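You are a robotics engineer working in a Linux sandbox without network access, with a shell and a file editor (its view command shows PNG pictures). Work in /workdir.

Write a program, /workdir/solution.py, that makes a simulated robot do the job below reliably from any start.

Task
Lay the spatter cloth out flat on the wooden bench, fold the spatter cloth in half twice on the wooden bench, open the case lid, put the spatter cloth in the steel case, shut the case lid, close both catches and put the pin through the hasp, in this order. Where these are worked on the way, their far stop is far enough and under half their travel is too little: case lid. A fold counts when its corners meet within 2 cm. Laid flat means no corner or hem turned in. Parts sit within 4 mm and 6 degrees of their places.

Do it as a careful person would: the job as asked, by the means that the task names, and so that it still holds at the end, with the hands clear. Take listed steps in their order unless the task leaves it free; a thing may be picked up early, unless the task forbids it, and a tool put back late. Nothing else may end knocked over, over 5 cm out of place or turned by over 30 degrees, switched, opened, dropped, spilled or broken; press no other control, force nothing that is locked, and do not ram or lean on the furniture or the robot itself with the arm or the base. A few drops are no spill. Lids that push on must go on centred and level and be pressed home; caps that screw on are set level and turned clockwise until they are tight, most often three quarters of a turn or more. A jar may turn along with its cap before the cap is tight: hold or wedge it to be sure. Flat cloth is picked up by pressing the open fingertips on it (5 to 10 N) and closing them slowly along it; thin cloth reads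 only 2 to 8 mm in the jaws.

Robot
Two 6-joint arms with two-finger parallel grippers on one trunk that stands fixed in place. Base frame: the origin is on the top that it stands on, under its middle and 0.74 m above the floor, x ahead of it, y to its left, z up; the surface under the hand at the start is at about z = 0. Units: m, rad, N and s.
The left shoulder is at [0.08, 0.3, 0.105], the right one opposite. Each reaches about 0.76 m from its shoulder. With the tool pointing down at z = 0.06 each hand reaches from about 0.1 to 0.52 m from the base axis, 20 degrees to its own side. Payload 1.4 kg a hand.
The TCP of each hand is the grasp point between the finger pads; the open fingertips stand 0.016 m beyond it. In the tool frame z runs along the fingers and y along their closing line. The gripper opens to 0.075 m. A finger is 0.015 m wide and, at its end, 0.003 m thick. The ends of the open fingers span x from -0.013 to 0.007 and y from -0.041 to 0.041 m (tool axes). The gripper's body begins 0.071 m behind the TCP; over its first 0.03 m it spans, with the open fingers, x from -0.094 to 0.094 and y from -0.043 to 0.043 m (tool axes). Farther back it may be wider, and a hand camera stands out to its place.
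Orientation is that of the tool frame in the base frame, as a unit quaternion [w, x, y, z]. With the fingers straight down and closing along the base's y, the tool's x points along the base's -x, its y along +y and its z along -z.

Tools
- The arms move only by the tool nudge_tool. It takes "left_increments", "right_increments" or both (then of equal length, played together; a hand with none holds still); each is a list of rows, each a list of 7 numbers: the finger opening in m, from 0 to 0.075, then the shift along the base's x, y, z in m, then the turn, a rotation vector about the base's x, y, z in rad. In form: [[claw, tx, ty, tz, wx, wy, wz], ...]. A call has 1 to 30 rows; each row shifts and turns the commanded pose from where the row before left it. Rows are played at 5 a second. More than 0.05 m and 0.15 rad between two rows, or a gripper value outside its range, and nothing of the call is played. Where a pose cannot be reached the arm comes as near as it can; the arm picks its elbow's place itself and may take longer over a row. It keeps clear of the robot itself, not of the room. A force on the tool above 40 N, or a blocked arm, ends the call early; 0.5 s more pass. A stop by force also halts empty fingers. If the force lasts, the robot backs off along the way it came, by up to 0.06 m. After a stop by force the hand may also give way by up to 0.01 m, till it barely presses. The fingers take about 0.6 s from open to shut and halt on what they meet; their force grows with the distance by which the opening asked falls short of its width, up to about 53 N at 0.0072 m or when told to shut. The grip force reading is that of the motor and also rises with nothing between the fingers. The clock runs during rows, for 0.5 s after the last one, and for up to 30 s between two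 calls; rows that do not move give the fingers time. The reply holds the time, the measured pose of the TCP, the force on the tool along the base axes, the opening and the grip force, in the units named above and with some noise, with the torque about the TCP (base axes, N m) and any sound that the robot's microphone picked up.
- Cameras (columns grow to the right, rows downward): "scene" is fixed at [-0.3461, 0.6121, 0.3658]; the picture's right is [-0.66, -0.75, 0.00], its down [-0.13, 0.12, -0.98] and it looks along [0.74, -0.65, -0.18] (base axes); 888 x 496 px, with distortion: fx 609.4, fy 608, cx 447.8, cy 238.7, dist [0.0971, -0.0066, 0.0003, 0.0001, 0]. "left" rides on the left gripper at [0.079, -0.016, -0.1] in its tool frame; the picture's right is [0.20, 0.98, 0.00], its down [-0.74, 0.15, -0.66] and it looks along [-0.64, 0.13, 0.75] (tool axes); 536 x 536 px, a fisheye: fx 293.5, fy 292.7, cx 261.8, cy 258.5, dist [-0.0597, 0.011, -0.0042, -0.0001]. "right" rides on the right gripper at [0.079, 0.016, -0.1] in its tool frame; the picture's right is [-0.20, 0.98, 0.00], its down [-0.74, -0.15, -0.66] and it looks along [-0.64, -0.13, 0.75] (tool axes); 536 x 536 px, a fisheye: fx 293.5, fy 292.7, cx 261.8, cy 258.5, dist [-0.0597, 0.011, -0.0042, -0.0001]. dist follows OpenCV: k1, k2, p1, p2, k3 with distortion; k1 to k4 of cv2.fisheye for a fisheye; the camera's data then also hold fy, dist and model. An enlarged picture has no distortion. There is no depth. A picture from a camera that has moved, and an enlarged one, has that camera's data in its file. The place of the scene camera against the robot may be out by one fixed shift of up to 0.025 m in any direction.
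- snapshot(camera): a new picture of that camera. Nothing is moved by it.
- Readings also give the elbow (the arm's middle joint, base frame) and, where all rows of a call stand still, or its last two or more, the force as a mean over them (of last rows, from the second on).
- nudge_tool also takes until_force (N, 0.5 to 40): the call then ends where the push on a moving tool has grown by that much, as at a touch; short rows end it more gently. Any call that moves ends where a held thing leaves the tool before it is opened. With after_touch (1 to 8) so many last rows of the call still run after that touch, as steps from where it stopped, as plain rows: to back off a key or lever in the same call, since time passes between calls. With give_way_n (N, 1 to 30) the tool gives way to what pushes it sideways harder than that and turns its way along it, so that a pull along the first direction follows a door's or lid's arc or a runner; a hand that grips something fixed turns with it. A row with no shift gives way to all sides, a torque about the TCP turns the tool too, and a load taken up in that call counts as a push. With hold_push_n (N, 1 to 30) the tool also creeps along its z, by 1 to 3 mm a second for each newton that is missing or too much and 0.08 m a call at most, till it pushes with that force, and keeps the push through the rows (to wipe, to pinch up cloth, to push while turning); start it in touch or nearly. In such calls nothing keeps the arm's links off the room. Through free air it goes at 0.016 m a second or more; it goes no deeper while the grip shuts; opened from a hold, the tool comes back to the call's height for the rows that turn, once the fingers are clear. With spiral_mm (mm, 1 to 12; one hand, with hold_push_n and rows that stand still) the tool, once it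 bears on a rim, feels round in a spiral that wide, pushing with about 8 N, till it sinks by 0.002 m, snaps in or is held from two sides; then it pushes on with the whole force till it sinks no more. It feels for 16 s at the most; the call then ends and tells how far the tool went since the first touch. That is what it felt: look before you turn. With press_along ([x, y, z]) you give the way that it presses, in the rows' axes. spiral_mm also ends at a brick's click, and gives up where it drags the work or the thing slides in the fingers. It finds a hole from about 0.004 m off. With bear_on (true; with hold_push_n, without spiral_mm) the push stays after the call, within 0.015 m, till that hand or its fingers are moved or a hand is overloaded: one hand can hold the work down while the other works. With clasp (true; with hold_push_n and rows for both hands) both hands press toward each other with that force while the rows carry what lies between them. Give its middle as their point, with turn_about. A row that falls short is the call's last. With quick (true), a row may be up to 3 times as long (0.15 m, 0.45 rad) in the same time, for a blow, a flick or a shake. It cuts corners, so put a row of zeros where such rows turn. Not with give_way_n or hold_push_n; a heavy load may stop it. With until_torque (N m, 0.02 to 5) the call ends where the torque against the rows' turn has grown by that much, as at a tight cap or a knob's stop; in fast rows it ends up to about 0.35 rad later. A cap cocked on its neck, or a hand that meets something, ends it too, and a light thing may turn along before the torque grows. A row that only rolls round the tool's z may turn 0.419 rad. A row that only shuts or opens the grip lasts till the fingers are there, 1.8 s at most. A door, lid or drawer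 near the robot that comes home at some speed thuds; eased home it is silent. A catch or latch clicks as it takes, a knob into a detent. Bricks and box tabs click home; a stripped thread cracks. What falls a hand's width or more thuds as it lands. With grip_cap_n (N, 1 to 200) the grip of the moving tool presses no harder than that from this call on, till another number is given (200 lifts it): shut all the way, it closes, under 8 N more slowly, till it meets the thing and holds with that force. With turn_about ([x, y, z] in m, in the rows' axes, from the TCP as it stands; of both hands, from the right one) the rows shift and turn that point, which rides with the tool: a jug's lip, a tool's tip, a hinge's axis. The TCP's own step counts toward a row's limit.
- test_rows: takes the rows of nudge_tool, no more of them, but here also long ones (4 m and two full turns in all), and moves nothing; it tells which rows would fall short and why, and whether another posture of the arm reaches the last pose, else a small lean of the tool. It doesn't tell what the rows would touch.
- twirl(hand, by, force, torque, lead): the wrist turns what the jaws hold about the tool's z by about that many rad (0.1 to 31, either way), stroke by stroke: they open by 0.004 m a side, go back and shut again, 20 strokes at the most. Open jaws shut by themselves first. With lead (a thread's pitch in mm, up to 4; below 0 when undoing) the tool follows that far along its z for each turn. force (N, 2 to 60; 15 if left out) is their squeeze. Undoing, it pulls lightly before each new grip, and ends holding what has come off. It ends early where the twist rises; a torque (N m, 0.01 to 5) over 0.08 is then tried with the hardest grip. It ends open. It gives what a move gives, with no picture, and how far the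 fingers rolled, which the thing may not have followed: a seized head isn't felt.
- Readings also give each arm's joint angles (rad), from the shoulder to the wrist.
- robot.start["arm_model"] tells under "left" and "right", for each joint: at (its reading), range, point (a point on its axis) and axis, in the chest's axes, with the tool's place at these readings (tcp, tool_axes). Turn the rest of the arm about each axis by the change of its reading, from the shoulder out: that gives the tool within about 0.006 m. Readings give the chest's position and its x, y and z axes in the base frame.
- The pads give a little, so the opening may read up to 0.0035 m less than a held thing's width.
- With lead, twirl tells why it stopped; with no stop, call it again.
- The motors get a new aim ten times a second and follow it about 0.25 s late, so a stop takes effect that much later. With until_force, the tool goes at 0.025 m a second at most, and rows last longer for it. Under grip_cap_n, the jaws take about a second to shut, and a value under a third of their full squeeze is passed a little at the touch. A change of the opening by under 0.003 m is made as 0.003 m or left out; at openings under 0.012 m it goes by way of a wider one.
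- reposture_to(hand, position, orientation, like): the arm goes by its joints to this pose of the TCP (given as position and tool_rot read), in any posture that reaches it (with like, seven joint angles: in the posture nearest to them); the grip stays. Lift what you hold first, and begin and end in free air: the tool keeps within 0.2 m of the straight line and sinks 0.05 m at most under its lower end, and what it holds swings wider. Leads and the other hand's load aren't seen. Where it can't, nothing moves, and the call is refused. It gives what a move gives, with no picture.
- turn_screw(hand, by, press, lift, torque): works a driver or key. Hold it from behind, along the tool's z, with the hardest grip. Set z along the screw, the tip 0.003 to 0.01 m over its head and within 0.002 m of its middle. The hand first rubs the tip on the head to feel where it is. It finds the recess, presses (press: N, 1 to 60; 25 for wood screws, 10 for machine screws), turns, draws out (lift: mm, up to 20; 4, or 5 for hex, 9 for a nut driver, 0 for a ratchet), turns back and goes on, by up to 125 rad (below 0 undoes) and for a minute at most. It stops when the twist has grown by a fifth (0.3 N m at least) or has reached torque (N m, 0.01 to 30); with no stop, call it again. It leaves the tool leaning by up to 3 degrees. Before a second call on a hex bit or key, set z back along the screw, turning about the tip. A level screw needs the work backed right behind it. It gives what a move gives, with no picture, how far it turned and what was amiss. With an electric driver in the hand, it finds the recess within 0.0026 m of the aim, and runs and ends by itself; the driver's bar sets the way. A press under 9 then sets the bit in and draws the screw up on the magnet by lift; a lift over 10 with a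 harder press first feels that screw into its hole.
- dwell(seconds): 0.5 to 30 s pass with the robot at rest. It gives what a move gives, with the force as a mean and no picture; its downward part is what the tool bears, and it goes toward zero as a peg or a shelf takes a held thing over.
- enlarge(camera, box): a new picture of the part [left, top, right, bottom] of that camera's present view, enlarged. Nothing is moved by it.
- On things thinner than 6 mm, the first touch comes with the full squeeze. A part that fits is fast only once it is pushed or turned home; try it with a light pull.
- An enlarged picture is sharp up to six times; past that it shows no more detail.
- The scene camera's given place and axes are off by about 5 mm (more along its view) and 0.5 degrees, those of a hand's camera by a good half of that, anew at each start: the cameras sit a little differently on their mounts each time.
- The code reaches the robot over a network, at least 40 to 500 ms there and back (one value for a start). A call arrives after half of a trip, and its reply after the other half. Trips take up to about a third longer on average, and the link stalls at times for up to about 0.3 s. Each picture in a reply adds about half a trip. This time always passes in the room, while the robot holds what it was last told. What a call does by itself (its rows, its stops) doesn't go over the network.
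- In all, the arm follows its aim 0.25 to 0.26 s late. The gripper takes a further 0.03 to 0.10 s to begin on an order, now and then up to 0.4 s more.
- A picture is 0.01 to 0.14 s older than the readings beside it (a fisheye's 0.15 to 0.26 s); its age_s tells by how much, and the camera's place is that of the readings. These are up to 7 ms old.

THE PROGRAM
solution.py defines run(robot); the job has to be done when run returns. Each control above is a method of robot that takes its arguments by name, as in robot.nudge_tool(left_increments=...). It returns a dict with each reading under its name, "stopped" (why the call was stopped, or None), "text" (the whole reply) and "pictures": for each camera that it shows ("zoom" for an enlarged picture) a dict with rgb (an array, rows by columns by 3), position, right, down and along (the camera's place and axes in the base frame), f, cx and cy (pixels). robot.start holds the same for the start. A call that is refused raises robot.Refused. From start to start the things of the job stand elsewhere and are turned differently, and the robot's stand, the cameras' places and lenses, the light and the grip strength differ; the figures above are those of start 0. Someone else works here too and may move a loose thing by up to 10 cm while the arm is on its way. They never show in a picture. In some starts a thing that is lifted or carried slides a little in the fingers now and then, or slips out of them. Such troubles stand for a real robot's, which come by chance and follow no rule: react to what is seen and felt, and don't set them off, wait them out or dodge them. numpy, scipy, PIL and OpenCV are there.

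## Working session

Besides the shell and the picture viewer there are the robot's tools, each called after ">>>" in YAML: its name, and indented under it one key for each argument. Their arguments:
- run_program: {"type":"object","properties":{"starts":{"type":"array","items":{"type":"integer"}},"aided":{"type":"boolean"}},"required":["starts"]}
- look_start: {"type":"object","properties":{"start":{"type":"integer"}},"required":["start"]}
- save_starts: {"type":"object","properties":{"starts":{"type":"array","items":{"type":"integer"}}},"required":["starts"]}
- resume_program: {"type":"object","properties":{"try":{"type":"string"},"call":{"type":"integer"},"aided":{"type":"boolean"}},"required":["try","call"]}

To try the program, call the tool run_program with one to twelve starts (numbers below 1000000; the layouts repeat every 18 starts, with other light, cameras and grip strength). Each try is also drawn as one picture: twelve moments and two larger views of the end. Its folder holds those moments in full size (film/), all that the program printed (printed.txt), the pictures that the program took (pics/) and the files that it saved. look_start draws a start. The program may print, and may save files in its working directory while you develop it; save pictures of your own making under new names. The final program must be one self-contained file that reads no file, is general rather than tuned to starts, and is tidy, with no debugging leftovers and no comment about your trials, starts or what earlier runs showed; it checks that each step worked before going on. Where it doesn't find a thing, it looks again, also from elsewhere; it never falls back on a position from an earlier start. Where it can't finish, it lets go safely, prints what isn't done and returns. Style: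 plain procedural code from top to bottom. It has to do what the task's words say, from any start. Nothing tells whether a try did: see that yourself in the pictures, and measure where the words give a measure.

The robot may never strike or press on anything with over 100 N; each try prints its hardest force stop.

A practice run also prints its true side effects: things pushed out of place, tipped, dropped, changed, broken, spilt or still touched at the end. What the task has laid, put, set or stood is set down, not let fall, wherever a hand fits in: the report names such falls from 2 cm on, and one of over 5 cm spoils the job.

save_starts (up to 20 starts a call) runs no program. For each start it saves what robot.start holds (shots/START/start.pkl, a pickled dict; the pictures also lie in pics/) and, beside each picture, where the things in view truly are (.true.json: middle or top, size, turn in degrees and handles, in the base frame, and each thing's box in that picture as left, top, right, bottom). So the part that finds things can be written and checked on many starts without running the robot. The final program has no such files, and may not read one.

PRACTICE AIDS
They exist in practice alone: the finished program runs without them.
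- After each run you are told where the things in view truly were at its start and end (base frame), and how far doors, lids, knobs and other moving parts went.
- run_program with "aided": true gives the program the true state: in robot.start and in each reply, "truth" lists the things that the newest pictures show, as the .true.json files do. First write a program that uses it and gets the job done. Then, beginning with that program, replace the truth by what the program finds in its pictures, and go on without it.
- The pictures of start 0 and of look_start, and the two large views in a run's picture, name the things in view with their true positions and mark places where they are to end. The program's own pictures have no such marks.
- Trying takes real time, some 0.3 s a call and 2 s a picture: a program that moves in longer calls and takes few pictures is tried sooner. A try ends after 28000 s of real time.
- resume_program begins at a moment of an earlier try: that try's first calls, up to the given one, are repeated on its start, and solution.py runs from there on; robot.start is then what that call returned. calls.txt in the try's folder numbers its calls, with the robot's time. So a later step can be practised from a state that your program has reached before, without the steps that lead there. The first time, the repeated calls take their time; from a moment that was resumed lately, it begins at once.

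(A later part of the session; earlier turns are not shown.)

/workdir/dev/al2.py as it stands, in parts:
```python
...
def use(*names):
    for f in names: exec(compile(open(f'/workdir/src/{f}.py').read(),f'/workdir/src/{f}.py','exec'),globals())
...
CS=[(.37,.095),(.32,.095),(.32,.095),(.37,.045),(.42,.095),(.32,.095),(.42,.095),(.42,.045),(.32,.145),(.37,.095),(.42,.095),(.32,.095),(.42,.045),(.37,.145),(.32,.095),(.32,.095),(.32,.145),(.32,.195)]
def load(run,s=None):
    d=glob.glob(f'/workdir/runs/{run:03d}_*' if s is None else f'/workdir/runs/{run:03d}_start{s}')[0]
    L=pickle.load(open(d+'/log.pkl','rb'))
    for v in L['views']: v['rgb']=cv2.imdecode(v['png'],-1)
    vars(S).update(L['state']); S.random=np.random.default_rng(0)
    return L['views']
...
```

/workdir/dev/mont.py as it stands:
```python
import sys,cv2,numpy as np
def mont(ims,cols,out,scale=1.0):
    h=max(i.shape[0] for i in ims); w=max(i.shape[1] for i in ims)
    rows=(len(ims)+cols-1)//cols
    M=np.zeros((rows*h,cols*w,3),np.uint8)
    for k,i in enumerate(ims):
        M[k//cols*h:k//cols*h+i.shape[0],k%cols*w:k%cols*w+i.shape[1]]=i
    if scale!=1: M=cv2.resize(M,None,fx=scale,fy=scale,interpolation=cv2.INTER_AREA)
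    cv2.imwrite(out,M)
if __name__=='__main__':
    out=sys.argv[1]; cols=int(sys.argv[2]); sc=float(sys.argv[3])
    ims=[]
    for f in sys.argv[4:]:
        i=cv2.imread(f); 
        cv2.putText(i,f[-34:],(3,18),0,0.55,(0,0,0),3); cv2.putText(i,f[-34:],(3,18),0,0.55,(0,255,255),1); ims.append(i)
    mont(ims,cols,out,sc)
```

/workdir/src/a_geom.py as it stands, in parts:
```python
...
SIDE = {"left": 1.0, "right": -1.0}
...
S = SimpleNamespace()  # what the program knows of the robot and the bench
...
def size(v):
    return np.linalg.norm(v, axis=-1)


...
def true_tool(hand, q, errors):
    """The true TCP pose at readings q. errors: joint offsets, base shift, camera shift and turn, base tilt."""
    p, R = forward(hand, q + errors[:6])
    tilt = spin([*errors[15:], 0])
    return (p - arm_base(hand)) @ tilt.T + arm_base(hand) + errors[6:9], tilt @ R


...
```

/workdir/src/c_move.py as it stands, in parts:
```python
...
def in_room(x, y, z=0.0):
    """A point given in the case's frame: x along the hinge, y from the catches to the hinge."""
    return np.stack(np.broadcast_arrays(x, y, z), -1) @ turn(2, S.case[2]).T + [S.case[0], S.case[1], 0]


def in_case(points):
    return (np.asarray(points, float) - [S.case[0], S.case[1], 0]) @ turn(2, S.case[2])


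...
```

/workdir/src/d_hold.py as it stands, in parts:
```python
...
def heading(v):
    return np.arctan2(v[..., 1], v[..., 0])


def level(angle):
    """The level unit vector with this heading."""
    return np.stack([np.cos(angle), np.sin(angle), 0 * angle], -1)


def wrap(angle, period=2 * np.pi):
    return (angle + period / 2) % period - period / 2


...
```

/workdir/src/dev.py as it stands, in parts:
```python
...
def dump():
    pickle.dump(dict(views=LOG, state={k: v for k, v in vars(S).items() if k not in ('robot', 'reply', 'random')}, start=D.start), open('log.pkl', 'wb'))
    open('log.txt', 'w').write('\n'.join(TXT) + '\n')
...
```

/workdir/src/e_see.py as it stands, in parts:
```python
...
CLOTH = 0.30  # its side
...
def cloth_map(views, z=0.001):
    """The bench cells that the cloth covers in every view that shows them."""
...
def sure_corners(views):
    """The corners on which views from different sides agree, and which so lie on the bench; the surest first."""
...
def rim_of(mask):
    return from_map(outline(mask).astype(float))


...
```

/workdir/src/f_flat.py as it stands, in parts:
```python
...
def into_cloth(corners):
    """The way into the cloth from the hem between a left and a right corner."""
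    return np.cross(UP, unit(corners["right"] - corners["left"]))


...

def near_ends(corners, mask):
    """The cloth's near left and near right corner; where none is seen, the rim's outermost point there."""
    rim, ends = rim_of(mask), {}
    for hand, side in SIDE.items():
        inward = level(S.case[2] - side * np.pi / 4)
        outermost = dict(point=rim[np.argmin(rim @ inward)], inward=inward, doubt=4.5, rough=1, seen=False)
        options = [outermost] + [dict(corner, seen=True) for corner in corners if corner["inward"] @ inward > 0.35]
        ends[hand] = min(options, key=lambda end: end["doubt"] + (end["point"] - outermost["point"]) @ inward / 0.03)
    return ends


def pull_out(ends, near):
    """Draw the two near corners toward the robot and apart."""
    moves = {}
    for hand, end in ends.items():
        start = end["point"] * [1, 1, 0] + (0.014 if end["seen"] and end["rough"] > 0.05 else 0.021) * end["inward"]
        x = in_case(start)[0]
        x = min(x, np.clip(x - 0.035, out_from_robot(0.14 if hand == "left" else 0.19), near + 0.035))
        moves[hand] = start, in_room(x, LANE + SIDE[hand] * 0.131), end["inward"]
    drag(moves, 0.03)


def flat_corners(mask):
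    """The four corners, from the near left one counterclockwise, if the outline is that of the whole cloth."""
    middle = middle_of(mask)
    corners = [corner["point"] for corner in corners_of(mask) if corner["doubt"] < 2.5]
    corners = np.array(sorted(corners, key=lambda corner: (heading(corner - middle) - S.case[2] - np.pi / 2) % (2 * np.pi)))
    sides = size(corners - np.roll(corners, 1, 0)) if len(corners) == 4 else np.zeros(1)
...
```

```bash
cd /workdir/dev; cat > /tmp/r.py <<'E'
exec(open('/workdir/dev/al2.py').read()); use('b_calib','c_move','d_hold','e_see')
for s in (0,4,7,8,10,12,1,2):
    V=load(20,s)
    for i,v in enumerate(V):
        if v['where'][-1]=='lay_sheet' and 'hand' in v:
            p,R=true_tool(v['hand'],v['q'],S.errors[v['hand']])
            nxt=[u for u in V[i:] if 'tag' in u]
            if not nxt: continue
            c=np.array(nxt[0]['truth']['spatter cloth']['own_corners']); c0=np.array(v['truth']['spatter cloth']['own_corners'])
            tip=p+.016*R[:,2]; tt=in_case(tip)+[*CS[s%18],0]
            k=np.argmin(size(c0-tt)); side=max([(k+1)%4,(k-1)%4],key=lambda j:c[j,0]-c[k,0])
            print(s,v['hand'][0],'tipz',round(tip[2]*1000),'z',R[:,2].round(2),'y',(R[:,1]*np.sign(R[0,1])).round(2),'corner-tip',((c0[k]-tt)*1000).round(),'after',((c[k]-tt)*1000).round(),'side',round(1000*size(c[k]-c[side])))
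E
python /tmp/r.py
```

```text
0 l tipz 9 z [ 0.03 -0.08 -1.  ] y [1.   0.03 0.03] corner-tip [ 6. 14.  2.] after [-13.  18.  -7.] side 289
0 r tipz 10 z [-0.11  0.15 -0.98] y [ 0.99  0.01 -0.11] corner-tip [  8. -17.  -1.] after [-13. -18.  -9.] side 287
0 l tipz 9 z [ 0.03 -0.1  -0.99] y [1.   0.04 0.03] corner-tip [ 6. 17.  2.] after [-9. 19. -8.] side 286
0 r tipz 9 z [-0.13  0.02 -0.99] y [ 0.99  0.01 -0.13] corner-tip [  8. -15.   1.] after [-16. -17.  -7.] side 288
0 l tipz 9 z [ 0.03 -0.09 -1.  ] y [1.   0.02 0.03] corner-tip [ 7. 16.  2.] after [-8. 20. -8.] side 285
0 r tipz 11 z [-0.11  0.02 -0.99] y [ 0.99 -0.   -0.11] corner-tip [  7. -16.   1.] after [-19. -21.  -9.] side 295
4 l tipz 11 z [ 0.1  -0.28 -0.95] y [0.99 0.   0.11] corner-tip [ 5. 16.  0.] after [-24.  22. -10.] side 296
4 r tipz 9 z [-0.18  0.04 -0.98] y [ 0.98 -0.04 -0.18] corner-tip [  5. -14.  -0.] after [-20. -14.  -3.] side 272
4 l tipz 11 z [ 0.04 -0.17 -0.98] y [1.   0.   0.04] corner-tip [ 5. 12.  1.] after [-19.  19. -10.] side 290
4 r tipz 10 z [-0.2   0.02 -0.98] y [ 0.98 -0.01 -0.2 ] corner-tip [  6. -14.   0.] after [-28. -18.  -9.] side 300
4 l tipz 10 z [ 0.04 -0.17 -0.99] y [1.   0.01 0.04] corner-tip [ 4. 15.  0.] after [-20.  18.  -9.] side 292
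4 r tipz 10 z [-0.19 -0.01 -0.98] y [ 0.98 -0.02 -0.19] corner-tip [  5. -14.  -1.] after [-12. -17.  -8.] side 265
7 l tipz 9 z [ 0.01 -0.29 -0.96] y [ 1.   -0.02  0.02] corner-tip [-6. 21. -6.] after [-20.  26.  -6.] side 295
7 r tipz 11 z [ 0.04 -0.24 -0.97] y [ 1.   -0.    0.04] corner-tip [ 1.  8. -6.] after [ -5.   8. -10.] side 277
7 l tipz 10 z [ 0.02 -0.26 -0.96] y [ 1.   -0.01  0.03] corner-tip [ 5. 16.  3.] after [-24.  15.  -9.] side 300
7 r tipz 12 z [ 0.02 -0.34 -0.94] y [ 1.   -0.03  0.03] corner-tip [ 0. 45. -1.] after [-21.  29. -11.] side 277
8 l tipz 11 z [ 0.07 -0.05 -1.  ] y [1.   0.01 0.07] corner-tip [ 1. 26. -9.] after [-31.  22.  -7.] side 301
8 r tipz 11 z [-0.35  0.39 -0.85] y [ 0.92  0.01 -0.38] corner-tip [  3. -11.  -5.] after [-10. -24. -10.] side 295
8 l tipz 10 z [ 0.04 -0.   -1.  ] y [1.   0.01 0.04] corner-tip [ 2. 21. -4.] after [-29.  19.  -6.] side 301
8 r tipz 11 z [-0.37  0.26 -0.89] y [ 0.92  0.01 -0.39] corner-tip [  4. -13.  -2.] after [-13. -24. -10.] side 283
8 l tipz 9 z [ 0.06 -0.02 -1.  ] y [1.   0.01 0.06] corner-tip [ 2. 25. -8.] after [-17.  19.  -8.] side 291
8 r tipz 10 z [-0.39  0.25 -0.89] y [ 0.92  0.01 -0.4 ] corner-tip [  7. -13.   6.] after [-20. -22.  -9.] side 290
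10 l tipz 11 z [ 0.03 -0.15 -0.99] y [1.   0.02 0.03] corner-tip [ 3. 18. -1.] after [-15.  20.  -7.] side 287
10 r tipz 11 z [-0.18  0.05 -0.98] y [ 0.98 -0.01 -0.18] corner-tip [ 3. -7. -1.] after [-16. -20. -10.] side 303
10 l tipz 9 z [ 0.05 -0.17 -0.99] y [1.   0.   0.05] corner-tip [ 4. 12. -1.] after [-5. 15. -8.] side 279
10 r tipz 10 z [-0.2  -0.02 -0.98] y [ 0.98 -0.02 -0.2 ] corner-tip [ 3. -7.  0.] after [-11. -17.  -9.] side 301
10 l tipz 11 z [ 0.03 -0.15 -0.99] y [ 1.   -0.    0.03] corner-tip [ 3. 16. -2.] after [ -9.  21. -10.] side 282
10 r tipz 10 z [-0.2  -0.04 -0.98] y [ 0.98 -0.04 -0.2 ] corner-tip [ 4. -3.  5.] after [-25.  -9.  -9.] side 294
12 l tipz 12 z [-0.24 -0.68 -0.7 ] y [ 0.9  -0.42  0.1 ] corner-tip [ 0. -2. 14.] after [-28.  23.   5.] side 292
12 r tipz 11 z [ 0.05 -0.32 -0.95] y [1.   0.   0.05] corner-tip [-8. -7. -5.] after [-30.  -7. -10.] side 290
12 l tipz 10 z [ 0.03 -0.21 -0.98] y [ 1.   -0.01  0.03] corner-tip [ 4. 15. -2.] after [-17.   8.  -9.] side 291
12 r tipz 10 z [ 0.02 -0.17 -0.99] y [ 1.   -0.03  0.02] corner-tip [ 0.  3. -1.] after [-29.  -2.  -9.] side 296
1 l tipz 11 z [ 0.1  -0.41 -0.91] y [0.99 0.12 0.05] corner-tip [-31. -17.  -8.] after [-55. -24. -10.] side 169
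1 r tipz 10 z [-0.31  0.27 -0.91] y [ 0.95 -0.01 -0.32] corner-tip [  3. -12.  -3.] after [-28. -29.  -9.] side 290
1 l tipz 14 z [-0.09 -0.35 -0.93] y [ 0.94 -0.34  0.04] corner-tip [ 9. 16. -2.] after [-27.  22. -13.] side 293
1 r tipz 10 z [-0.29 -0.28 -0.92] y [ 0.96 -0.02 -0.3 ] corner-tip [ 4. 20. -2.] after [-16.   8.  -9.] side 286
2 l tipz 10 z [-0.01 -0.38 -0.92] y [ 0.91  0.39 -0.17] corner-tip [13. 37.  7.] after [23. 52. -8.] side 293
2 r tipz 11 z [-0.36  0.14 -0.92] y [ 0.93 -0.03 -0.37] corner-tip [  5. -13.  -3.] after [-25.  -9. -10.] side 286
2 l tipz 12 z [-0.   -0.04 -1.  ] y [ 1.   -0.03 -0.  ] corner-tip [ 27.  35. -11.] after [ 37.  36. -11.] side 232
2 r tipz 11 z [-0.36  0.1  -0.93] y [ 0.93 -0.07 -0.37] corner-tip [ 6. -9. -1.] after [-18.  -2. -10.] side 273
```

```bash
cd /workdir; cat src/c_move.py
```

```text
# ---------------------------------------------------------------- keeping clear

def in_room(x, y, z=0.0):
    """A point given in the case's frame: x along the hinge, y from the catches to the hinge."""
    return np.stack(np.broadcast_arrays(x, y, z), -1) @ turn(2, S.case[2]).T + [S.case[0], S.case[1], 0]


def in_case(points):
    return (np.asarray(points, float) - [S.case[0], S.case[1], 0]) @ turn(2, S.case[2])


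def body(hand, q, grip, errors=None):
    """Centres and radii of spheres that cover the arm. The fingers come first and the upper arm last."""
    errors = S.errors[hand] if errors is None else errors
    half = grip / 2
    finger = ((0.002, 0.002, 0.012, 0.004), (-0.002, 0.003, 0, 0.008), (-0.008, 0.004, -0.015, 0.012),
              (-0.012, 0.007, -0.035, 0.016), (-0.006, 0.012, -0.058, 0.015), (-0.04, 0.008, -0.052, 0.02),
              (-0.08, 0.012, -0.06, 0.014))
    gripper = [[x, side * (half + y), z, r] for x, y, z, r in finger for side in (1, -1)]
    gripper += [[x, y, -0.083, 0.017] for x in (-0.078, -0.044, -0.012) for y in (-0.03, 0.03)]
    gripper += [[-0.07, 0, -0.105, 0.03], [-0.044, 0, -0.115, 0.034], [-0.044, 0, -0.15, 0.034],
                [0.03, -0.008 * SIDE[hand], -0.11, 0.01], [0.085, -0.016 * SIDE[hand], -0.104, 0.02]]
    parts = ([[0, 0, z, 0.038] for z in (0, 0.07, 0.14, 0.2)],
             [[0, 0, 0, 0.05]] + [[-0.06, 0, z, 0.035] for z in (0.05, 0.11, 0.17)],
             [[-0.07, 0, 0, 0.044], [-0.03, 0, -0.04, 0.035], [0, 0, -0.074, 0.045]], gripper)
    centres = [origin[..., None, :] + np.array(part)[:, :3] @ np.swapaxes(R, -1, -2)
               for (origin, R), part in zip(links(hand, q + errors[:6]), parts)]
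    radii = np.concatenate([np.array(part)[:, 3] for part in parts[::-1]])
    return np.concatenate(centres[::-1], -2) + errors[6:9], radii


def box_distance(points, low, high):
    gap = np.maximum(np.array(low) - points, points - np.array(high))
    return size(np.maximum(gap, 0)) + np.minimum(gap.max(-1), 0)


def own_clearance(hand, q, grip, other):
    """How far the arm keeps from the robot itself, beyond the room that the robot insists on."""
    centres, radii = body(hand, q, grip, np.zeros(9))
    own = size(centres[..., :-4, None, :] - centres[..., None, -4:-1, :]).min(-1) - radii[-1] - 0.012
    own[..., -4:] = 1
    centres, radii = centres[..., :-4, :], radii[:-4]
    gaps = [own, size(centres[..., :2]) - np.where(centres[..., 2] < 0.12, 0.062, 0.04)]
    gaps += [box_distance(centres, [0.025, y - 0.1, -1], [0.095, y + 0.1, 0.07]) - 0.017 for y in (-0.3, 0.3)]
    if other is not False:
        other = joints(OTHER[hand]) if other is True else other
        theirs, their_radii = body(OTHER[hand], other, S.grip[OTHER[hand]], np.zeros(9))
        squares = (centres ** 2).sum(-1)[..., None] + (theirs ** 2).sum(-1)[..., None, :]
        apart = np.sqrt(abs(squares - 2 * centres @ np.swapaxes(theirs, -1, -2)))
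        gaps.append((apart - their_radii).min(-1) - 0.015)
    return (np.min(gaps, 0) - radii).min(-1)


def clearance(hand, q, grip=OPEN, floor=0.0, case=True, other=True):
    """The arm's least distance from the room. The bench counts as `floor` high, and not for the fingers at 0."""
    centres, radii = body(hand, q, grip)
    local, radii = in_case(centres[..., :-4, :]), radii[:-4]
    bench = local[..., 2] - floor
    if floor == 0:
        bench[..., :8] = 1
    boxes = [([-1, -2], [-0.025, S.side, 0.045]), ([-1, 0.2], [1, 2, 0.075])]  # the tray and the fixture
    if case:
        boxes += [([-0.112, -0.115], [0.112, 0.12, 0.056]), ([-0.14, -0.087], [0, -0.063, 0.056]),
                  ([-0.088, -0.172], [0.088, -0.1, 0.042]), ([-0.088, -0.14], [0.088, -0.1, 0.06]),
                  ([-0.052, -0.072], [0.052, -0.058, 0.088])]
        boxes += [([-0.112, 0.11], [0.112, 0.19, 0.29])] * S.lid_open
    leaflet = 0.866 * (S.far - local[..., 0]) + 0.5 * local[..., 2]
    gaps = [bench, leaflet] + [box_distance(local, [*low, -1], high) for low, high in boxes]
    return np.nan_to_num(np.minimum((np.min(gaps, 0) - radii).min(-1), own_clearance(hand, q, grip, other)), nan=-1.0)


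# ---------------------------------------------------------------- moving

def joints(hand):
    return read_joints(S.reply, hand)


def tip_pose(hand):
    p, R = true_tool(hand, joints(hand), S.errors[hand])
    return p + R @ TIP, R


def joints_at(hand, tip, R):
    return readings_for(hand, tip - R @ TIP, R)


def width(hand):
    return S.reply[hand + "_grip_width"]


def angle_between(A, B):
    return np.arccos(np.clip(((A * B).sum((-1, -2)) - 1) / 2, -1, 1))


def hand_axes(yaw, lean=0.0):
    """Fingers down and closing across the heading `yaw`, their tips leaning forward along it."""
    return turn(2, yaw) @ turn(1, -np.asarray(lean)) @ DOWN


def play(rows, **options):
    """Send rows to the hands. Returns why they were stopped, if they were."""
    for first in range(0, max(map(len, rows.values())), 30):
        part = {hand: np.array(r[first:first + 30], float) for hand, r in rows.items()}
        S.reply = S.robot.nudge_tool(**{hand + "_increments": r.tolist() for hand, r in part.items()}, **options)
        S.grip.update({hand: r[-1, 0] for hand, r in part.items()})
        if S.reply["stopped"]:
            return S.reply["stopped"]
    return None


def follow(paths, step=0.035, grip=None, **options):
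    """Run the hands together along finely spaced paths of joint readings, at most `step` a row."""
    poses = {hand: forward(hand, path) for hand, path in paths.items()}
    if any(np.isnan(p).any() for p, _ in poses.values()):
        raise Failed("a place is out of reach")
    effort = np.max([np.maximum(size(np.diff(p, axis=0)) / step, angle_between(R[1:], R[:-1]) / 0.135)
                     for p, R in poses.values()], 0)
    effort = np.r_[0, np.cumsum(effort + 1e-6)]
    marks = np.linspace(0, effort[-1], int(effort[-1]) + 2)
    rows = {}
    for hand, path in paths.items():
        p, R = forward(hand, np.stack([np.interp(marks, effort, joint) for joint in np.transpose(path)], -1))
        turns = Rotation.from_matrix(R[1:] @ R[:-1].transpose(0, 2, 1)).as_rotvec()
        rows[hand] = np.c_[np.full(len(turns), S.grip[hand] if grip is None else grip), np.diff(p, axis=0), turns]
    return play(rows, **options)


def through(waypoints, pieces=12):
    """A finely spaced path through joint waypoints."""
    return np.concatenate([np.linspace(a, b, pieces, axis=-2) for a, b in zip(waypoints, waypoints[1:])], -2)


def line(hand, tip, R=None):
    """The joint path on which the fingertips go straight to a place."""
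    start, R0 = tip_pose(hand)
    share = np.linspace(0, 1, 25)[:, None]
    turning = np.zeros(3) if R is None else Rotation.from_matrix(R @ R0.T).as_rotvec()
    return joints_at(hand, start + share * (tip - start), spin(share * turning) @ R0)


def go(hand, tip, R=None, **options):
    return follow({hand: line(hand, tip, R)}, **options)


def shift(hands, by, step=0.03, **options):
    """Move the hands by a vector without turning them."""
    count = int(size(np.array(by, float)) / step) + 1
    return play({hand: [[S.grip[hand], *np.divide(by, count), 0, 0, 0]] * count for hand in hands}, **options)


def settle(aims, within=0.0012):
    """Take out what the soft joints leave between the fingertips and their aims."""
    for _ in range(4):
        misses = {hand: aim - tip_pose(hand)[0] for hand, aim in aims.items()}
        rows = {hand: [[S.grip[hand], *miss * min(1, 0.03 / size(miss)), 0, 0, 0]]
                for hand, miss in misses.items() if size(miss) > within}
        if not rows or play(rows):
            return


def fingers(hands, openings, **options):
    return play({hand: [[opening, 0, 0, 0, 0, 0, 0] for opening in openings] for hand in hands}, **options)


def travel(hand, goal, grip=None, floor=None):
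    """Take the arm through free air to the joint readings `goal`, round what is in the way."""
    start, floor = joints(hand), S.pile if floor is None else floor
    spread = np.linspace(0, 0.7, 240)[:, None] * [1, 1, 1, 1, 0.5, 0.3]
    vias = np.clip((start + goal) / 2 + spread * S.random.normal(size=spread.shape), JOINT_LOW + 0.06, JOINT_HIGH - 0.06)
    paths = through([start + 0 * vias, vias, goal + 0 * vias], 9)
    tight = np.maximum(0.03 - clearance(hand, paths, floor=floor), 0) + 0.3 * np.maximum(0.05 - joint_room(paths), 0)
    via = vias[np.argmin(size(vias - start) + size(vias - goal) + 1000 * (tight ** 2).sum(1) + 10 * tight.sum(1))]
    if follow({hand: through([start, via, goal], 20)}, step=0.045, grip=grip):
        raise Failed(f"the {hand} arm met something on its way")
    return size(forward(hand, joints(hand))[0] - forward(hand, goal)[0]) < 0.03


def park(hand):
    """Fold the arm back over its own base."""
    travel(hand, np.array([0.1 * SIDE[hand], -0.5, 1.95, 1.2, 0, 0]), grip=OPEN)


# ---------------------------------------------------------------- looking

def arms_in_sight(hand, q):
    """The spheres that can hide something from this hand's camera: its own arm above the wrist, and the other arm."""
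    (own, own_radii), (theirs, their_radii) = body(hand, q, OPEN), body(OTHER[hand], joints(OTHER[hand]), OPEN)
    fixed = np.r_[theirs, [arm_base(h) - 0.05 * UP for h in SIDE]]
    fixed = np.broadcast_to(fixed, own.shape[:-2] + fixed.shape)
    return np.concatenate([own[..., -8:, :], fixed], -2), np.r_[own_radii[-8:], their_radii, 0.05, 0.05] + 0.008


def look(hand, box=None):
    """A picture from a hand's camera, with the camera's true place."""
    if box is None:
        view = S.robot.snapshot(camera=hand)["pictures"][hand]
    else:
        view = S.robot.enlarge(camera=hand, box=[int(b) for b in box])["pictures"]["zoom"]
    view = dict(view, hand=hand, q=joints(hand), grip=width(hand), arms=arms_in_sight(hand, joints(hand)))
    view["eye"], view["axes"] = true_camera(hand, view["q"], S.errors[hand])
    keep_view(view)  # dev
    return view


def viewpoints(hand, target, near, far, count=6000, slants=(0, 1)):
    """Reachable joint readings from which the camera sees the target above the fingers."""
    slant, bearing, roll, distance = S.random.uniform([slants[0], 0, 0, near], [slants[1], 7, 7, far], (count, 4)).T
    camera = turn(2, bearing) @ turn(1, np.pi - slant) @ turn(2, roll)
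    eye = target - camera[..., 2] * distance[:, None]
    eye0, axes0 = true_camera(hand, joints(hand), S.errors[hand])
    p0, R0 = true_tool(hand, joints(hand), S.errors[hand])
    R = camera @ turn(0, -0.48) @ axes0.T @ R0
    q = readings_for(hand, eye + R @ (R0.T @ (p0 - eye0)), R)
    good = joint_room(q) > 0.1
    good[good] = clearance(hand, q[good], floor=S.pile) > 0.025
    return q[good]


def behind_arms(eye, directions, centres, radii):
    centres = centres - eye[..., None, :]
    grazing = np.sqrt(np.maximum((centres ** 2).sum(-1) - radii ** 2, 0))
    return (directions @ np.swapaxes(centres, -1, -2) > grazing[..., None, :]).any(-1)


def shows(hand, q, spots):
    """Which spots the camera has in clear sight at joint readings q, and the way from it to each."""
    eye, axes = true_camera(hand, q, S.errors[hand])
    lens = S.robot.start["pictures"][hand]
    ways = spots - eye[..., None, :]
    u, v = np.moveaxis(to_pixels(lens, ways @ axes) - [lens["cx"], lens["cy"]], -1, 0)
    clear = (np.hypot(u, v) < 245) & (v < 0.6 * np.maximum(0, abs(u) - 100) - 55)
    return clear & ~behind_arms(eye, unit(ways), *arms_in_sight(hand, q)), ways


def look_over(hand, spots, views=(), distance=0.35, from_side=False):
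    """Take the picture that adds most to what the views so far show of these spots."""
    spots = np.reshape(spots, (-1, 3))
    q = viewpoints(hand, spots.mean(0), 0.6 * distance, 1.5 * distance, 8000, (1.2, 1.7) if from_side else (0, 1))
    if len(q) == 0:
        raise Failed("there is no view of a place")
    clear, ways = shows(hand, q, spots)
    worth = clear * abs(from_side - unit(ways)[..., 2] ** 2) * np.minimum(distance / size(ways), 1)
    for view in views:
        seen, old_ways = shows(view["hand"], view["q"], spots)
        worth *= np.where(seen, 0.4 * np.minimum(size(unit(ways) - unit(old_ways)) / 0.45, 1), 1)
    travel(hand, q[np.argmax(worth.sum(1) / (1 + 0.04 * size(q - joints(hand))))], grip=OPEN)
    return look(hand)


def square(middle, side, count=5):
    """A level grid of spots about a point."""
    steps = np.linspace(-side / 2, side / 2, count)
    return middle + np.array([[x, y, 0] for x in steps for y in steps])


def rough_case(view):
    """The place (x, y, yaw) of the shut case, if this view shows most of it."""
    mask = case_mask(view)
    if mask is None:
        return None
    points = on_plane(view, outline(mask), CASE_TOP)[:, :2]
    middle, sides, angle = cv2.minAreaRect(points.astype(np.float32) * 1000)
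    if min(sides) < 150 or max(sides) > 330:
        return None
    yaws = np.radians(angle) + np.arange(4) * np.pi / 2
    lid = np.stack(np.meshgrid(np.linspace(-0.05, 0.05, 20), np.linspace(-0.09, -0.04, 20), [0.075]), -1)[:, :, 0]
    dark = view["rgb"][..., 1] < 0.6 * np.median(view["rgb"][mask][:, 1])
    handle = [sample(view, dark, lid @ turn(2, yaw).T + np.r_[middle, 0] / 1000).mean() + np.cos(yaw) for yaw in yaws]
    return np.r_[np.array(middle) / 1000, (yaws[np.argmax(handle)] + np.pi) % (2 * np.pi) - np.pi]


def find_case():
    """Find the case, and from views all round it what the readings of each arm are out by."""
    rest = {hand: joints(hand) for hand in SIDE}
    for hand in SIDE:
        shift([hand], [-0.08, 0, 0.02])
        park(hand)
    for hand, y in (("left", 0.1), ("right", -0.1), ("left", 0.3), ("right", -0.3)):
        case = rough_case(look_over(hand, square([0.35, y, 0], 0.3)))
        if case is not None:
            break
        park(hand)
    else:
        raise Failed("the case was not found")
    S.case, views = case, []
    for _ in range(2):
        for hand in ("left", "right"):
            park(OTHER[hand])
            q = viewpoints(hand, in_room(0, 0, CASE_TOP), 0.2, 0.45, 12000)
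            chosen = [q[0]]
            while len(chosen) < 10:
                chosen.append(q[np.argmax(size((q[:, None] - chosen) * [2, 1.5, 1.5, 1.5, 1, 0.7]).min(1))])
            while chosen:
                travel(hand, chosen.pop(np.argmin(size(chosen - joints(hand)))))
                views.append(look(hand))
        S.case, S.errors, left_over = fit_errors(views, S.case, rest)
        note("case", S.case, "left over", np.percentile(left_over, [50, 80, 100]) * 293, len(left_over))  # dev
        if np.percentile(left_over, 80) < 0.008:
            return
    raise Failed("the views of the case do not agree")


def begin(robot):
    S.robot, S.reply = robot, robot.start
    S.grip = {hand: OPEN for hand in SIDE}
    S.errors = {hand: 0 * ERROR_SPREAD for hand in SIDE}
    S.random = np.random.default_rng(0)
    S.case, S.lid_open = np.array([0.36, 0.1, 0.0]), False
    S.far, S.side, S.pile, S.held = 0.12, -0.505, 0.09, {}
```

```bash
cd /workdir; cat dev/mk2.py dev/sum.py /tmp/g.py; cat dev/fake.py | head -70
```

```text
import sys,pickle,os,numpy as np
cal=pickle.load(open('/workdir/dev/cal2.pkl','rb')) if os.path.exists('/workdir/dev/cal2.pkl') else {}
import glob
parts=sorted(glob.glob('/workdir/src/[a-z]_*.py'))
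src=''.join(open(f).read() for f in parts if not f.endswith('z_main.py'))+open('/workdir/src/dev.py').read()+open(f'/workdir/src/{sys.argv[1]}.py').read()
src+=f"\nCAL={cal!r}\nFORCE={int(sys.argv[2]) if len(sys.argv)>2 else None}\n"
open('/workdir/solution.py','w').write(src)
import sys,re
run=int(sys.argv[1])
for s in sys.argv[2:]:
    out=[]
    for l in open(f'/workdir/runs/{run:03d}_start{s}/log.txt'):
        m=re.match(r'\[(\d+) t=(\d+) w=\d+\] (\S.*)',l)
        if not m: continue
        w=m[3].split()
        if w[0]=='STATE': out.append(f"\n  {m[1]}/{m[2]}s {w[1]} {w[2]}"+(' '+w[-1] if w[1]!='flat' else ''))
        elif w[0]=='flat?' and float(w[1])>.93: out.append('F?'+w[1][:4]+re.sub(r'(\.\d)\d+',r'\1',w[2])+re.sub(r'0\.(\d{1,3})\d*',r'\1',w[3]))
        elif w[0]=='ends': out.append(f"{w[1][:4]} {w[2]} {w[5]}")
        elif w[0]=='turn': out.append('TURN'+w[1][:3])
        elif w[0]=='drag': out.append('DRAG'+''.join(w[i][0]+('!' if float(w[i+1])>3 else '') for i in range(1,len(w),4)))
        elif w[0]=='take_hem': out.append('TAKE'+('!' if float(w[1])>4 else ''))
        elif w[0]=='pinched': out.append(str(round(float(w[2])*1e4)))
    print('start',s,re.sub(r'\n  (?![^\n]*(F\?|fold|strip|push))',' |',' '.join(out)))
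exec(open('/workdir/dev/fake.py').read().split("if __name__")[0])
exec(compile(open('/workdir/solution.py').read(),'/workdir/solution.py','exec')); os.chdir('/tmp')
n=int(sys.argv[1]); f=Fake(n); robot=Proxy(f); dev_begin(robot)
for h in SIDE: park(h)
t=time.time()
try: exec(open(sys.argv[2]).read())
except Exception: traceback.print_exc()
print(n,'sim',round(f.t),'cpu',round(time.time()-t))
import re
for l in TXT:
    if '    ' not in l[:32] and not re.search('view|span|pinched|corner_near|bottom',l): print(re.sub(r'^\[[^]]*\]','',l)[:150])
# kinematic stand-in, to catch plain mistakes before a real run
exec(open('/workdir/dev/al2.py').read())
class Fake:
    class Refused(Exception): pass
    def __init__(s,n):
        s.start=startpkl(n); s.q={h:read_joints(s.start,h) for h in SIDE}; s.g={h:.075 for h in SIDE}; s.t=0; s.C=np.array(CS[n%18]); s.path=[]
        s.truth=[dict(name='spatter cloth',own_corners=[[*(s.C+k),.001] for k in eval(os.environ.get('CORNERS','((-.12,-.2),(.05,-.25),(.0,-.39),(-.12,-.47))'))],lies_open=.9,top_z=.002)]; s.truth+=[dict(name='case lid',now=0),dict(name='locking pin',centre=[0,0,0],yaw=0)]; s.start['truth']=s.truth; s.pin=(np.array([.133,.05,.0075]),level(np.array(1.0))); s.w={h:.002 for h in SIDE}
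    def rep(s):
        r=dict(clock=s.t,stopped=None,text='')
        for h in SIDE:
            q=s.q[h]; k=-SIDE[h]; r[h+'_joint angles']=[k*q[0],q[1],0,q[2],q[3],k*q[4]+np.pi/2,k*q[5]]; r[h+'_force']=[0,0,0]; r[h+'_moment']=[0,0,0]; r[h+'_grip_width']=max(s.g[h],0.012 if D.start in (0,10,12,13) else 0.002); r[h+'_grip_force']=0
        return r
    def nudge_tool(s,**kw):
        for h in SIDE:
            rows=kw.get(h+'_increments',[]); p,R=forward(h,s.q[h]); assert len(rows)<=30
            for r in rows:
                assert size(np.array(r[1:4]))<=(.15 if kw.get('quick') else .05) and size(np.array(r[4:]))<=.15 and 0<=r[0]<=.075,r
                p=p+r[1:4]; R=spin(r[4:])@R; q=inverse(h,p,R)
                if joint_room(q)<0: print('LIMIT',h,q,p)
                if not np.isnan(q).any(): s.q[h]=q
                pt,Rt=true_tool(h,s.q[h],S.errors[h])
                if r[0]==0 and s.g[h]>0: s.att=(h,(s.pin[0]-pt)@Rt,s.pin[1]@Rt) if size(pt-s.pin[0])<.025 else None
                if r[0]==0 and getattr(s,'att',None) and s.att[0]==h: s.pin=(pt+Rt@s.att[1],Rt@s.att[2])
                s.g[h]=r[0]; s.path.append((h,q))
        s.t+=0.8+0.2*max(len(kw.get(h+'_increments',[])) for h in SIDE)
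        return s.rep()
    def dwell(s,seconds): s.t+=seconds; return s.rep()
    def enlarge(s,camera,box): return dict(pictures={'zoom':s.snapshot(camera)['pictures'][camera]})
    def snapshot(s,camera):
        v=dict(s.start['pictures'][camera])
        if camera=='scene': return dict(pictures={camera:v})
        v['eye'],v['axes']=true_camera(camera,s.q[camera],S.errors[camera] if D.start is not None else np.zeros(17))
        uv=np.stack(np.meshgrid(np.arange(536),np.arange(536)),-1); im=np.zeros((536,536,3),np.uint8)+np.uint8([190,150,100])
        pr=forward('right',s.q['right'])[0]; pl=forward('left',s.q['left'])[0]; C=np.r_[s.C,0]
        if pr[2]>.45: polys=[pr+np.array([[0,0,0],[.08,0,-.27],[.01,.02,-.39]]),pr+np.array([[0,0,0],[-.03,.07,-.27],[.01,.02,-.39]])]
        elif s.g['left']==0 and s.g['right']>0 and pl[2]<.1: polys=[np.array([pl*[1,1,0],pl*[1,1,0]+[0,-.38,0],pl*[1,1,0]+[-.2,-.19,0]])]; s.stage=1
        elif getattr(s,'stage',0): polys=[np.array([[x,C[1]+y,0] for x,y in ((.28,-.192),(.28,-.492),(.41,-.492),(.41,-.192))])]
        else: polys=[C+np.array([[x,y,0] for x,y in ((.05,-.38),(-.02,-.2),(-.15,-.26),(-.1,-.44))])]
        for P in polys: cv2.fillPoly(im,[(project(v,through([*P,P[0]],20))*16).astype(np.int32)],[200,110,55],shift=4)
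        for z in np.linspace(0,.054,14): im[(abs(on_plane(v,uv,z)[...,:2]-s.C)<.112).all(-1)]=[50,100,70]
        hd,w=s.pin; n=np.cross(UP,w)
        for a,b,r,col in ((0,.041,.003,[150,150,155]),(-.009,.009,.0075,[220,160,30])): cv2.fillPoly(im,[(project(v,[hd+a*w+r*n,hd+b*w+r*n,hd+b*w-r*n,hd+a*w-r*n])*16).astype(np.int32)],col,shift=4)
        v['rgb']=cv2.GaussianBlur(im,(0,0),0.7)
        return dict(pictures={camera:v},truth=s.truth)
if __name__=='__main__':
    exec(compile(open('/workdir/solution.py').read(),'/workdir/solution.py','exec')); os.chdir('/tmp'); fingertip_pixels=lambda v:[]
    for n in sys.argv[1:]:
        TXT.clear(); f=Fake(int(n)); t=time.time(); run(f); print(n,'sim',round(f.t),'cpu',round(time.time()-t),[l for l in TXT if '    ' not in l[:32] and 'view' not in l][-6:])
```

```bash
cd /workdir; python - <<'E'
import re
p='src/f_flat.py'; s=open(p).read()
a=s.index('def near_ends'); b=s.index('def pull_out')
s=s[:a]+'''def near_ends(corners, mask):
    """The cloth's near left and near right corner; where none is seen, the rim's outermost point there."""
    rim, options = rim_of(mask), {}
    for hand, side in SIDE.items():
        inward = level(S.case[2] - side * np.pi / 4)
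        outermost = dict(point=rim[np.argmin(rim @ inward)], inward=inward, doubt=4.5, rough=1, seen=False)
        options[hand] = [dict(end, cost=end["doubt"] + (end["point"] - outermost["point"]) @ inward / 0.03 - 2 * end["inward"] @ inward)
                         for end in [outermost] + [dict(corner, seen=True) for corner in corners] if end["inward"] @ inward > 0.35]
    pairs = [(left, right) for left in options["left"] for right in options["right"]]
    return dict(zip(SIDE, min(pairs, key=lambda pair: pair[0]["cost"] + pair[1]["cost"] + 9 * (
        pair[0]["inward"] @ pair[1]["inward"] < -0.7) + 20 * (size(pair[0]["point"] - pair[1]["point"]) < 0.09))))


def hems_between(corners, mask):
    """How doubtful it is that a whole hem lies straight between two corners, and these; the surest first."""
    hems, rim = [], rim_of(mask)
    for pair in itertools.permutations(corners, 2):
        ends = {hand: corner["point"] for hand, corner in zip(SIDE, pair)}
        way = into_cloth(ends)
        askew = [wrap(heading(corner["inward"]) - heading(way) + side * np.pi / 4) for corner, side in zip(pair, (1, -1))]
        short, bulge = CLOTH - size(ends["right"] - ends["left"]), -((rim - ends["left"]) @ way).min()
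        hems.append((pair[0]["doubt"] + pair[1]["doubt"] + abs(np.array(askew)).sum() / 0.3 + max(short / 0.03, -short / 0.008)
                     + bulge / 0.015, ends))
    return sorted(hems, key=lambda hem: hem[0])


'''+s[b:]
open(p,'w').write(s)
p='src/a_geom.py'; s=open(p).read()
print(s[:700])
E
```

```text
"""Lay the spatter cloth flat, fold it twice, shut it in the steel case, close the catches and pin the hasp."""
from types import SimpleNamespace

import cv2
import numpy as np
from scipy.ndimage import label, map_coordinates
from scipy.optimize import least_squares
from scipy.spatial.transform import Rotation

# ---------------------------------------------------------------- the arms

SIDE = {"left": 1.0, "right": -1.0}
OTHER = {"left": "right", "right": "left"}
JOINT_LOW = np.array([-2.5, -1.536, 0.4, -1.536, -1.536, -2.059])
JOINT_HIGH = np.array([2.5, 2.059, 3.054, 1.536, 1.536, 2.059])
DOWN = np.diag([-1.0, 1.0, -1.0])
UP = np.array([0.0, 0.0, 1.0])
TIP = np.array([0.003, 0.0, 0.016]) 
```

```bash
cd /workdir; sed -i 's/^from types import SimpleNamespace/import itertools\nfrom types import SimpleNamespace/' src/a_geom.py; cat > /tmp/r.py <<'E'
exec(open('/workdir/dev/al2.py').read()); use('b_calib','c_move','d_hold','e_see','f_flat')
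note=lambda *a:None
out={}
for s in (0,1,2,3,4,7,8,9,10,12,13,17):
    V=load(20,s); k=0; laid=False; L=[]
    for i,v in enumerate(V):
        if v['where'][-1]=='lay_sheet': laid=True
        if 'tag' in v:
            j=i
            while V[j-1]['where'][-1]=='look_over' and 'tag' not in V[j-1]: j-=1
            views=V[j:i+1]; mask=cloth_map(views); cs=sure_corners(views)
            T=v['truth']['spatter cloth']; tc=in_room(*(np.array(T['own_corners'])-[*CS[s%18],0]).T)
            L.append(dict(k=k,laid=laid,mask=mask,cs=cs,tc=tc,open=T['lies_open'],case=S.case)); k+=1; laid=False
    out[s]=L
pickle.dump(out,open('/workdir/dev/st20.pkl','wb'))
E
time python /tmp/r.py; cat > /tmp/r2.py <<'E'
exec(open('/workdir/dev/al2.py').read()); use('b_calib','c_move','d_hold','e_see','f_flat')
out=pickle.load(open('/workdir/dev/st20.pkl','rb'))
for s,L in out.items():
    for e in L:
        S.case=e['case']
        def tr(p): d=size((e['tc']-p)[:,:2]); return f'c{d.argmin()}:{1000*d.min():.0f}'
        ends=near_ends(e['cs'],e['mask'])
        if e['k'] in (1,2): print(s,e['k'],'near',[tr(x['point'])+('' if x['seen'] else '?') for x in ends.values()])
        if e['laid']:
            H=hems_between(e['cs'],e['mask'])[:3]
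            print(s,e['k'],'LAID',e['open'],'area %.2f'%(e['mask'].sum()/9e4),' '.join(tr(c['point'])+'/%.1f'%c['doubt'] for c in e['cs']),'|',' ; '.join('%.1f %s %s %d'%(d,tr(h['left']),tr(h['right']),np.degrees(wrap(S.case[2]-heading(into_cloth(h))))) for d,h in H))
E
python /tmp/r2.py
```

```text
0 1 near ['c0:5', 'c3:6']
0 2 near ['c0:4', 'c3:6']
0 3 LAID 0.97 area 0.97 c2:2/2.1 c1:5/2.4 c3:13/3.9 | 5.3 c2:2 c1:5 179 ; 6.3 c3:13 c2:2 -89 ; 35.6 c1:5 c2:2 0
0 5 LAID 0.97 area 0.99 c1:5/1.3 c2:4/1.4 c3:15/4.5 c0:16/4.7 | 4.0 c2:4 c1:5 -179 ; 6.2 c3:15 c2:4 -89 ; 7.2 c1:5 c0:16 92
0 8 LAID 0.97 area 0.99 c1:5/1.2 c2:3/1.9 c3:12/3.4 c0:14/4.6 | 4.5 c2:3 c1:5 179 ; 5.8 c3:12 c2:3 -89 ; 7.1 c1:5 c0:14 92
1 1 near ['c0:63?', 'c3:6']
1 2 near ['c0:51?', 'c3:5']
1 4 LAID 0.67 area 0.70 c2:3/1.2 c0:6/5.1 | 24.9 c2:3 c0:6 112 ; 28.5 c0:6 c2:3 -67
1 7 LAID 0.94 area 0.95 c2:3/1.2 c1:5/1.9 c0:52/4.3 | 4.0 c2:3 c1:5 178 ; 14.0 c1:5 c0:52 78 ; 31.5 c0:52 c2:3 -50
2 1 near ['c0:20', 'c3:4']
2 2 near ['c0:20?', 'c3:6']
2 4 LAID 0.55 area 0.54 c2:3/1.4 c1:4/2.8 c3:12/4.7 | 6.8 c2:3 c1:4 132 ; 12.1 c3:12 c2:3 -114 ; 14.8 c1:4 c3:12 8
2 6 LAID 0.45 area 0.43 c2:3/1.3 c1:1/5.1 c3:18/5.8 c1:54/6.9 | 10.6 c2:3 c1:1 130 ; 13.3 c3:18 c2:3 -123 ; 15.2 c1:54 c3:18 3
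3 1 near ['c0:29?', 'c3:6']
3 2 near ['c0:36?', 'c3:6']
3 4 LAID 0.52 area 0.52 c2:2/1.5 c1:1/3.3 c3:22/4.5 c1:30/5.7 | 8.7 c3:22 c2:2 -127 ; 11.1 c2:2 c1:1 137 ; 13.0 c2:2 c1:30 138
4 1 near ['c0:4', 'c3:3']
4 2 near ['c2:86?', 'c0:5']
4 5 LAID 0.94 area 0.97 c2:6/1.2 c1:4/4.0 | 5.6 c2:6 c1:4 89 ; 36.8 c1:4 c2:6 -90
4 7 LAID 0.98 area 0.98 c2:6/1.5 c0:5/1.8 c3:5/2.5 c1:8/4.4 | 4.7 c0:5 c3:5 -89 ; 5.5 c3:5 c2:6 179 ; 6.8 c2:6 c1:8 88
4 9 LAID 0.94 area 0.97 c2:4/1.2 c1:10/4.0 c3:23/4.1 c0:18/6.8 | 5.9 c2:4 c1:10 88 ; 8.2 c3:23 c2:4 -179 ; 12.4 c0:18 c3:23 -92
7 1 near ['c0:1', 'c3:4']
7 2 near ['c0:1', 'c3:6']
7 3 LAID 0.97 area 1.00 c2:4/1.4 c1:3/1.8 c0:10/6.2 | 4.2 c2:4 c1:3 -178 ; 8.5 c1:3 c0:10 93 ; 34.8 c1:3 c2:4 1
7 7 LAID 0.95 area 0.98 c2:4/1.5 c1:3/1.6 c0:6/4.6 | 4.5 c2:4 c1:3 -174 ; 8.4 c1:3 c0:6 94 ; 34.9 c1:3 c2:4 5
8 1 near ['c0:2?', 'c3:3']
8 2 near ['c0:5', 'c3:4']
8 4 LAID 0.97 area 1.00 c2:2/1.2 c1:2/1.3 c0:6/3.0 | 3.4 c2:2 c1:2 177 ; 4.5 c1:2 c0:6 90 ; 33.2 c1:2 c2:2 -2
8 6 LAID 0.96 area 1.00 c2:1/1.5 c1:2/2.1 c0:11/5.0 | 4.5 c2:1 c1:2 -179 ; 7.8 c1:2 c0:11 92 ; 35.0 c1:2 c2:1 0
8 8 LAID 0.96 area 0.99 c2:0/1.5 c1:3/1.9 c3:10/3.8 | 4.1 c2:0 c1:3 -179 ; 6.6 c3:10 c2:0 -88 ; 34.4 c1:3 c2:0 0
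9 1 near ['c0:4', 'c3:4']
9 2 near ['c0:5', 'c3:4']
9 5 LAID 0.79 area 0.78 c1:8/1.7 c0:5/2.5 | 6.9 c1:8 c0:5 102 ; 33.6 c0:5 c1:8 -77
9 7 LAID 0.72 area 0.71 c1:8/1.7 c3:7/3.6 c0:11/6.7 | 11.5 c1:8 c0:11 107 ; 12.8 c0:11 c3:7 1 ; 24.8 c3:7 c1:8 -126
10 1 near ['c0:5', 'c3:6']
10 2 near ['c0:2', 'c3:5']
10 4 LAID 0.97 area 1.00 c2:5/1.0 c1:5/1.3 c3:7/3.1 c0:9/5.3 | 3.7 c2:5 c1:5 176 ; 4.9 c3:7 c2:5 -90 ; 7.3 c1:5 c0:9 89
10 6 LAID 0.96 area 0.99 c2:5/1.9 c1:6/2.0 c0:11/4.2 | 4.9 c2:5 c1:6 176 ; 7.0 c1:6 c0:11 89 ; 35.4 c1:6 c2:5 -3
10 8 LAID 0.98 area 0.97 c2:4/1.5 c1:5/1.8 c0:10/4.0 c3:18/4.6 | 4.5 c2:4 c1:5 -179 ; 6.8 c1:5 c0:10 92 ; 8.3 c3:18 c2:4 -87
12 1 near ['c0:69?', 'c3:4']
12 2 near ['c0:4', 'c3:3']
12 4 LAID 0.91 area 0.94 c1:3/1.5 c2:1/1.9 c3:8/4.1 c0:14/4.7 | 4.3 c2:1 c1:3 -179 ; 7.5 c3:8 c2:1 -84 ; 7.7 c1:3 c0:14 90
12 6 LAID 0.94 area 0.97 c1:3/1.3 c2:0/1.5 c3:10/3.3 c0:15/6.6 | 3.7 c2:0 c1:3 -178 ; 5.9 c3:10 c2:0 -85 ; 8.3 c1:3 c0:15 91
13 1 near ['c0:2?', 'c3:4']
13 2 near ['c0:6', 'c3:4']
13 4 LAID 0.86 area 0.86 c2:3/2.5 c1:3/2.5 c0:5/4.3 | 6.0 c2:3 c1:3 172 ; 10.3 c1:3 c0:5 80 ; 33.8 c2:3 c0:5 132
17 1 near ['c0:30?', 'c3:3']
17 2 near ['c3:1', 'c2:127']
17 4 LAID 0.63 area 0.65 c3:2/1.3 c0:9/1.8 c1:4/4.4 | 5.1 c0:9 c3:2 120 ; 12.2 c1:4 c0:9 -125 ; 15.0 c3:2 c1:4 -5
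17 7 LAID 0.64 area 0.64 c0:4/1.9 c1:4/2.7 c3:12/5.7 | 8.2 c1:4 c0:4 -143 ; 8.7 c0:4 c3:12 111 ; 24.5 c3:12 c1:4 -18
real	1m35.215s
user	2m50.298s
sys	0m2.049s
```

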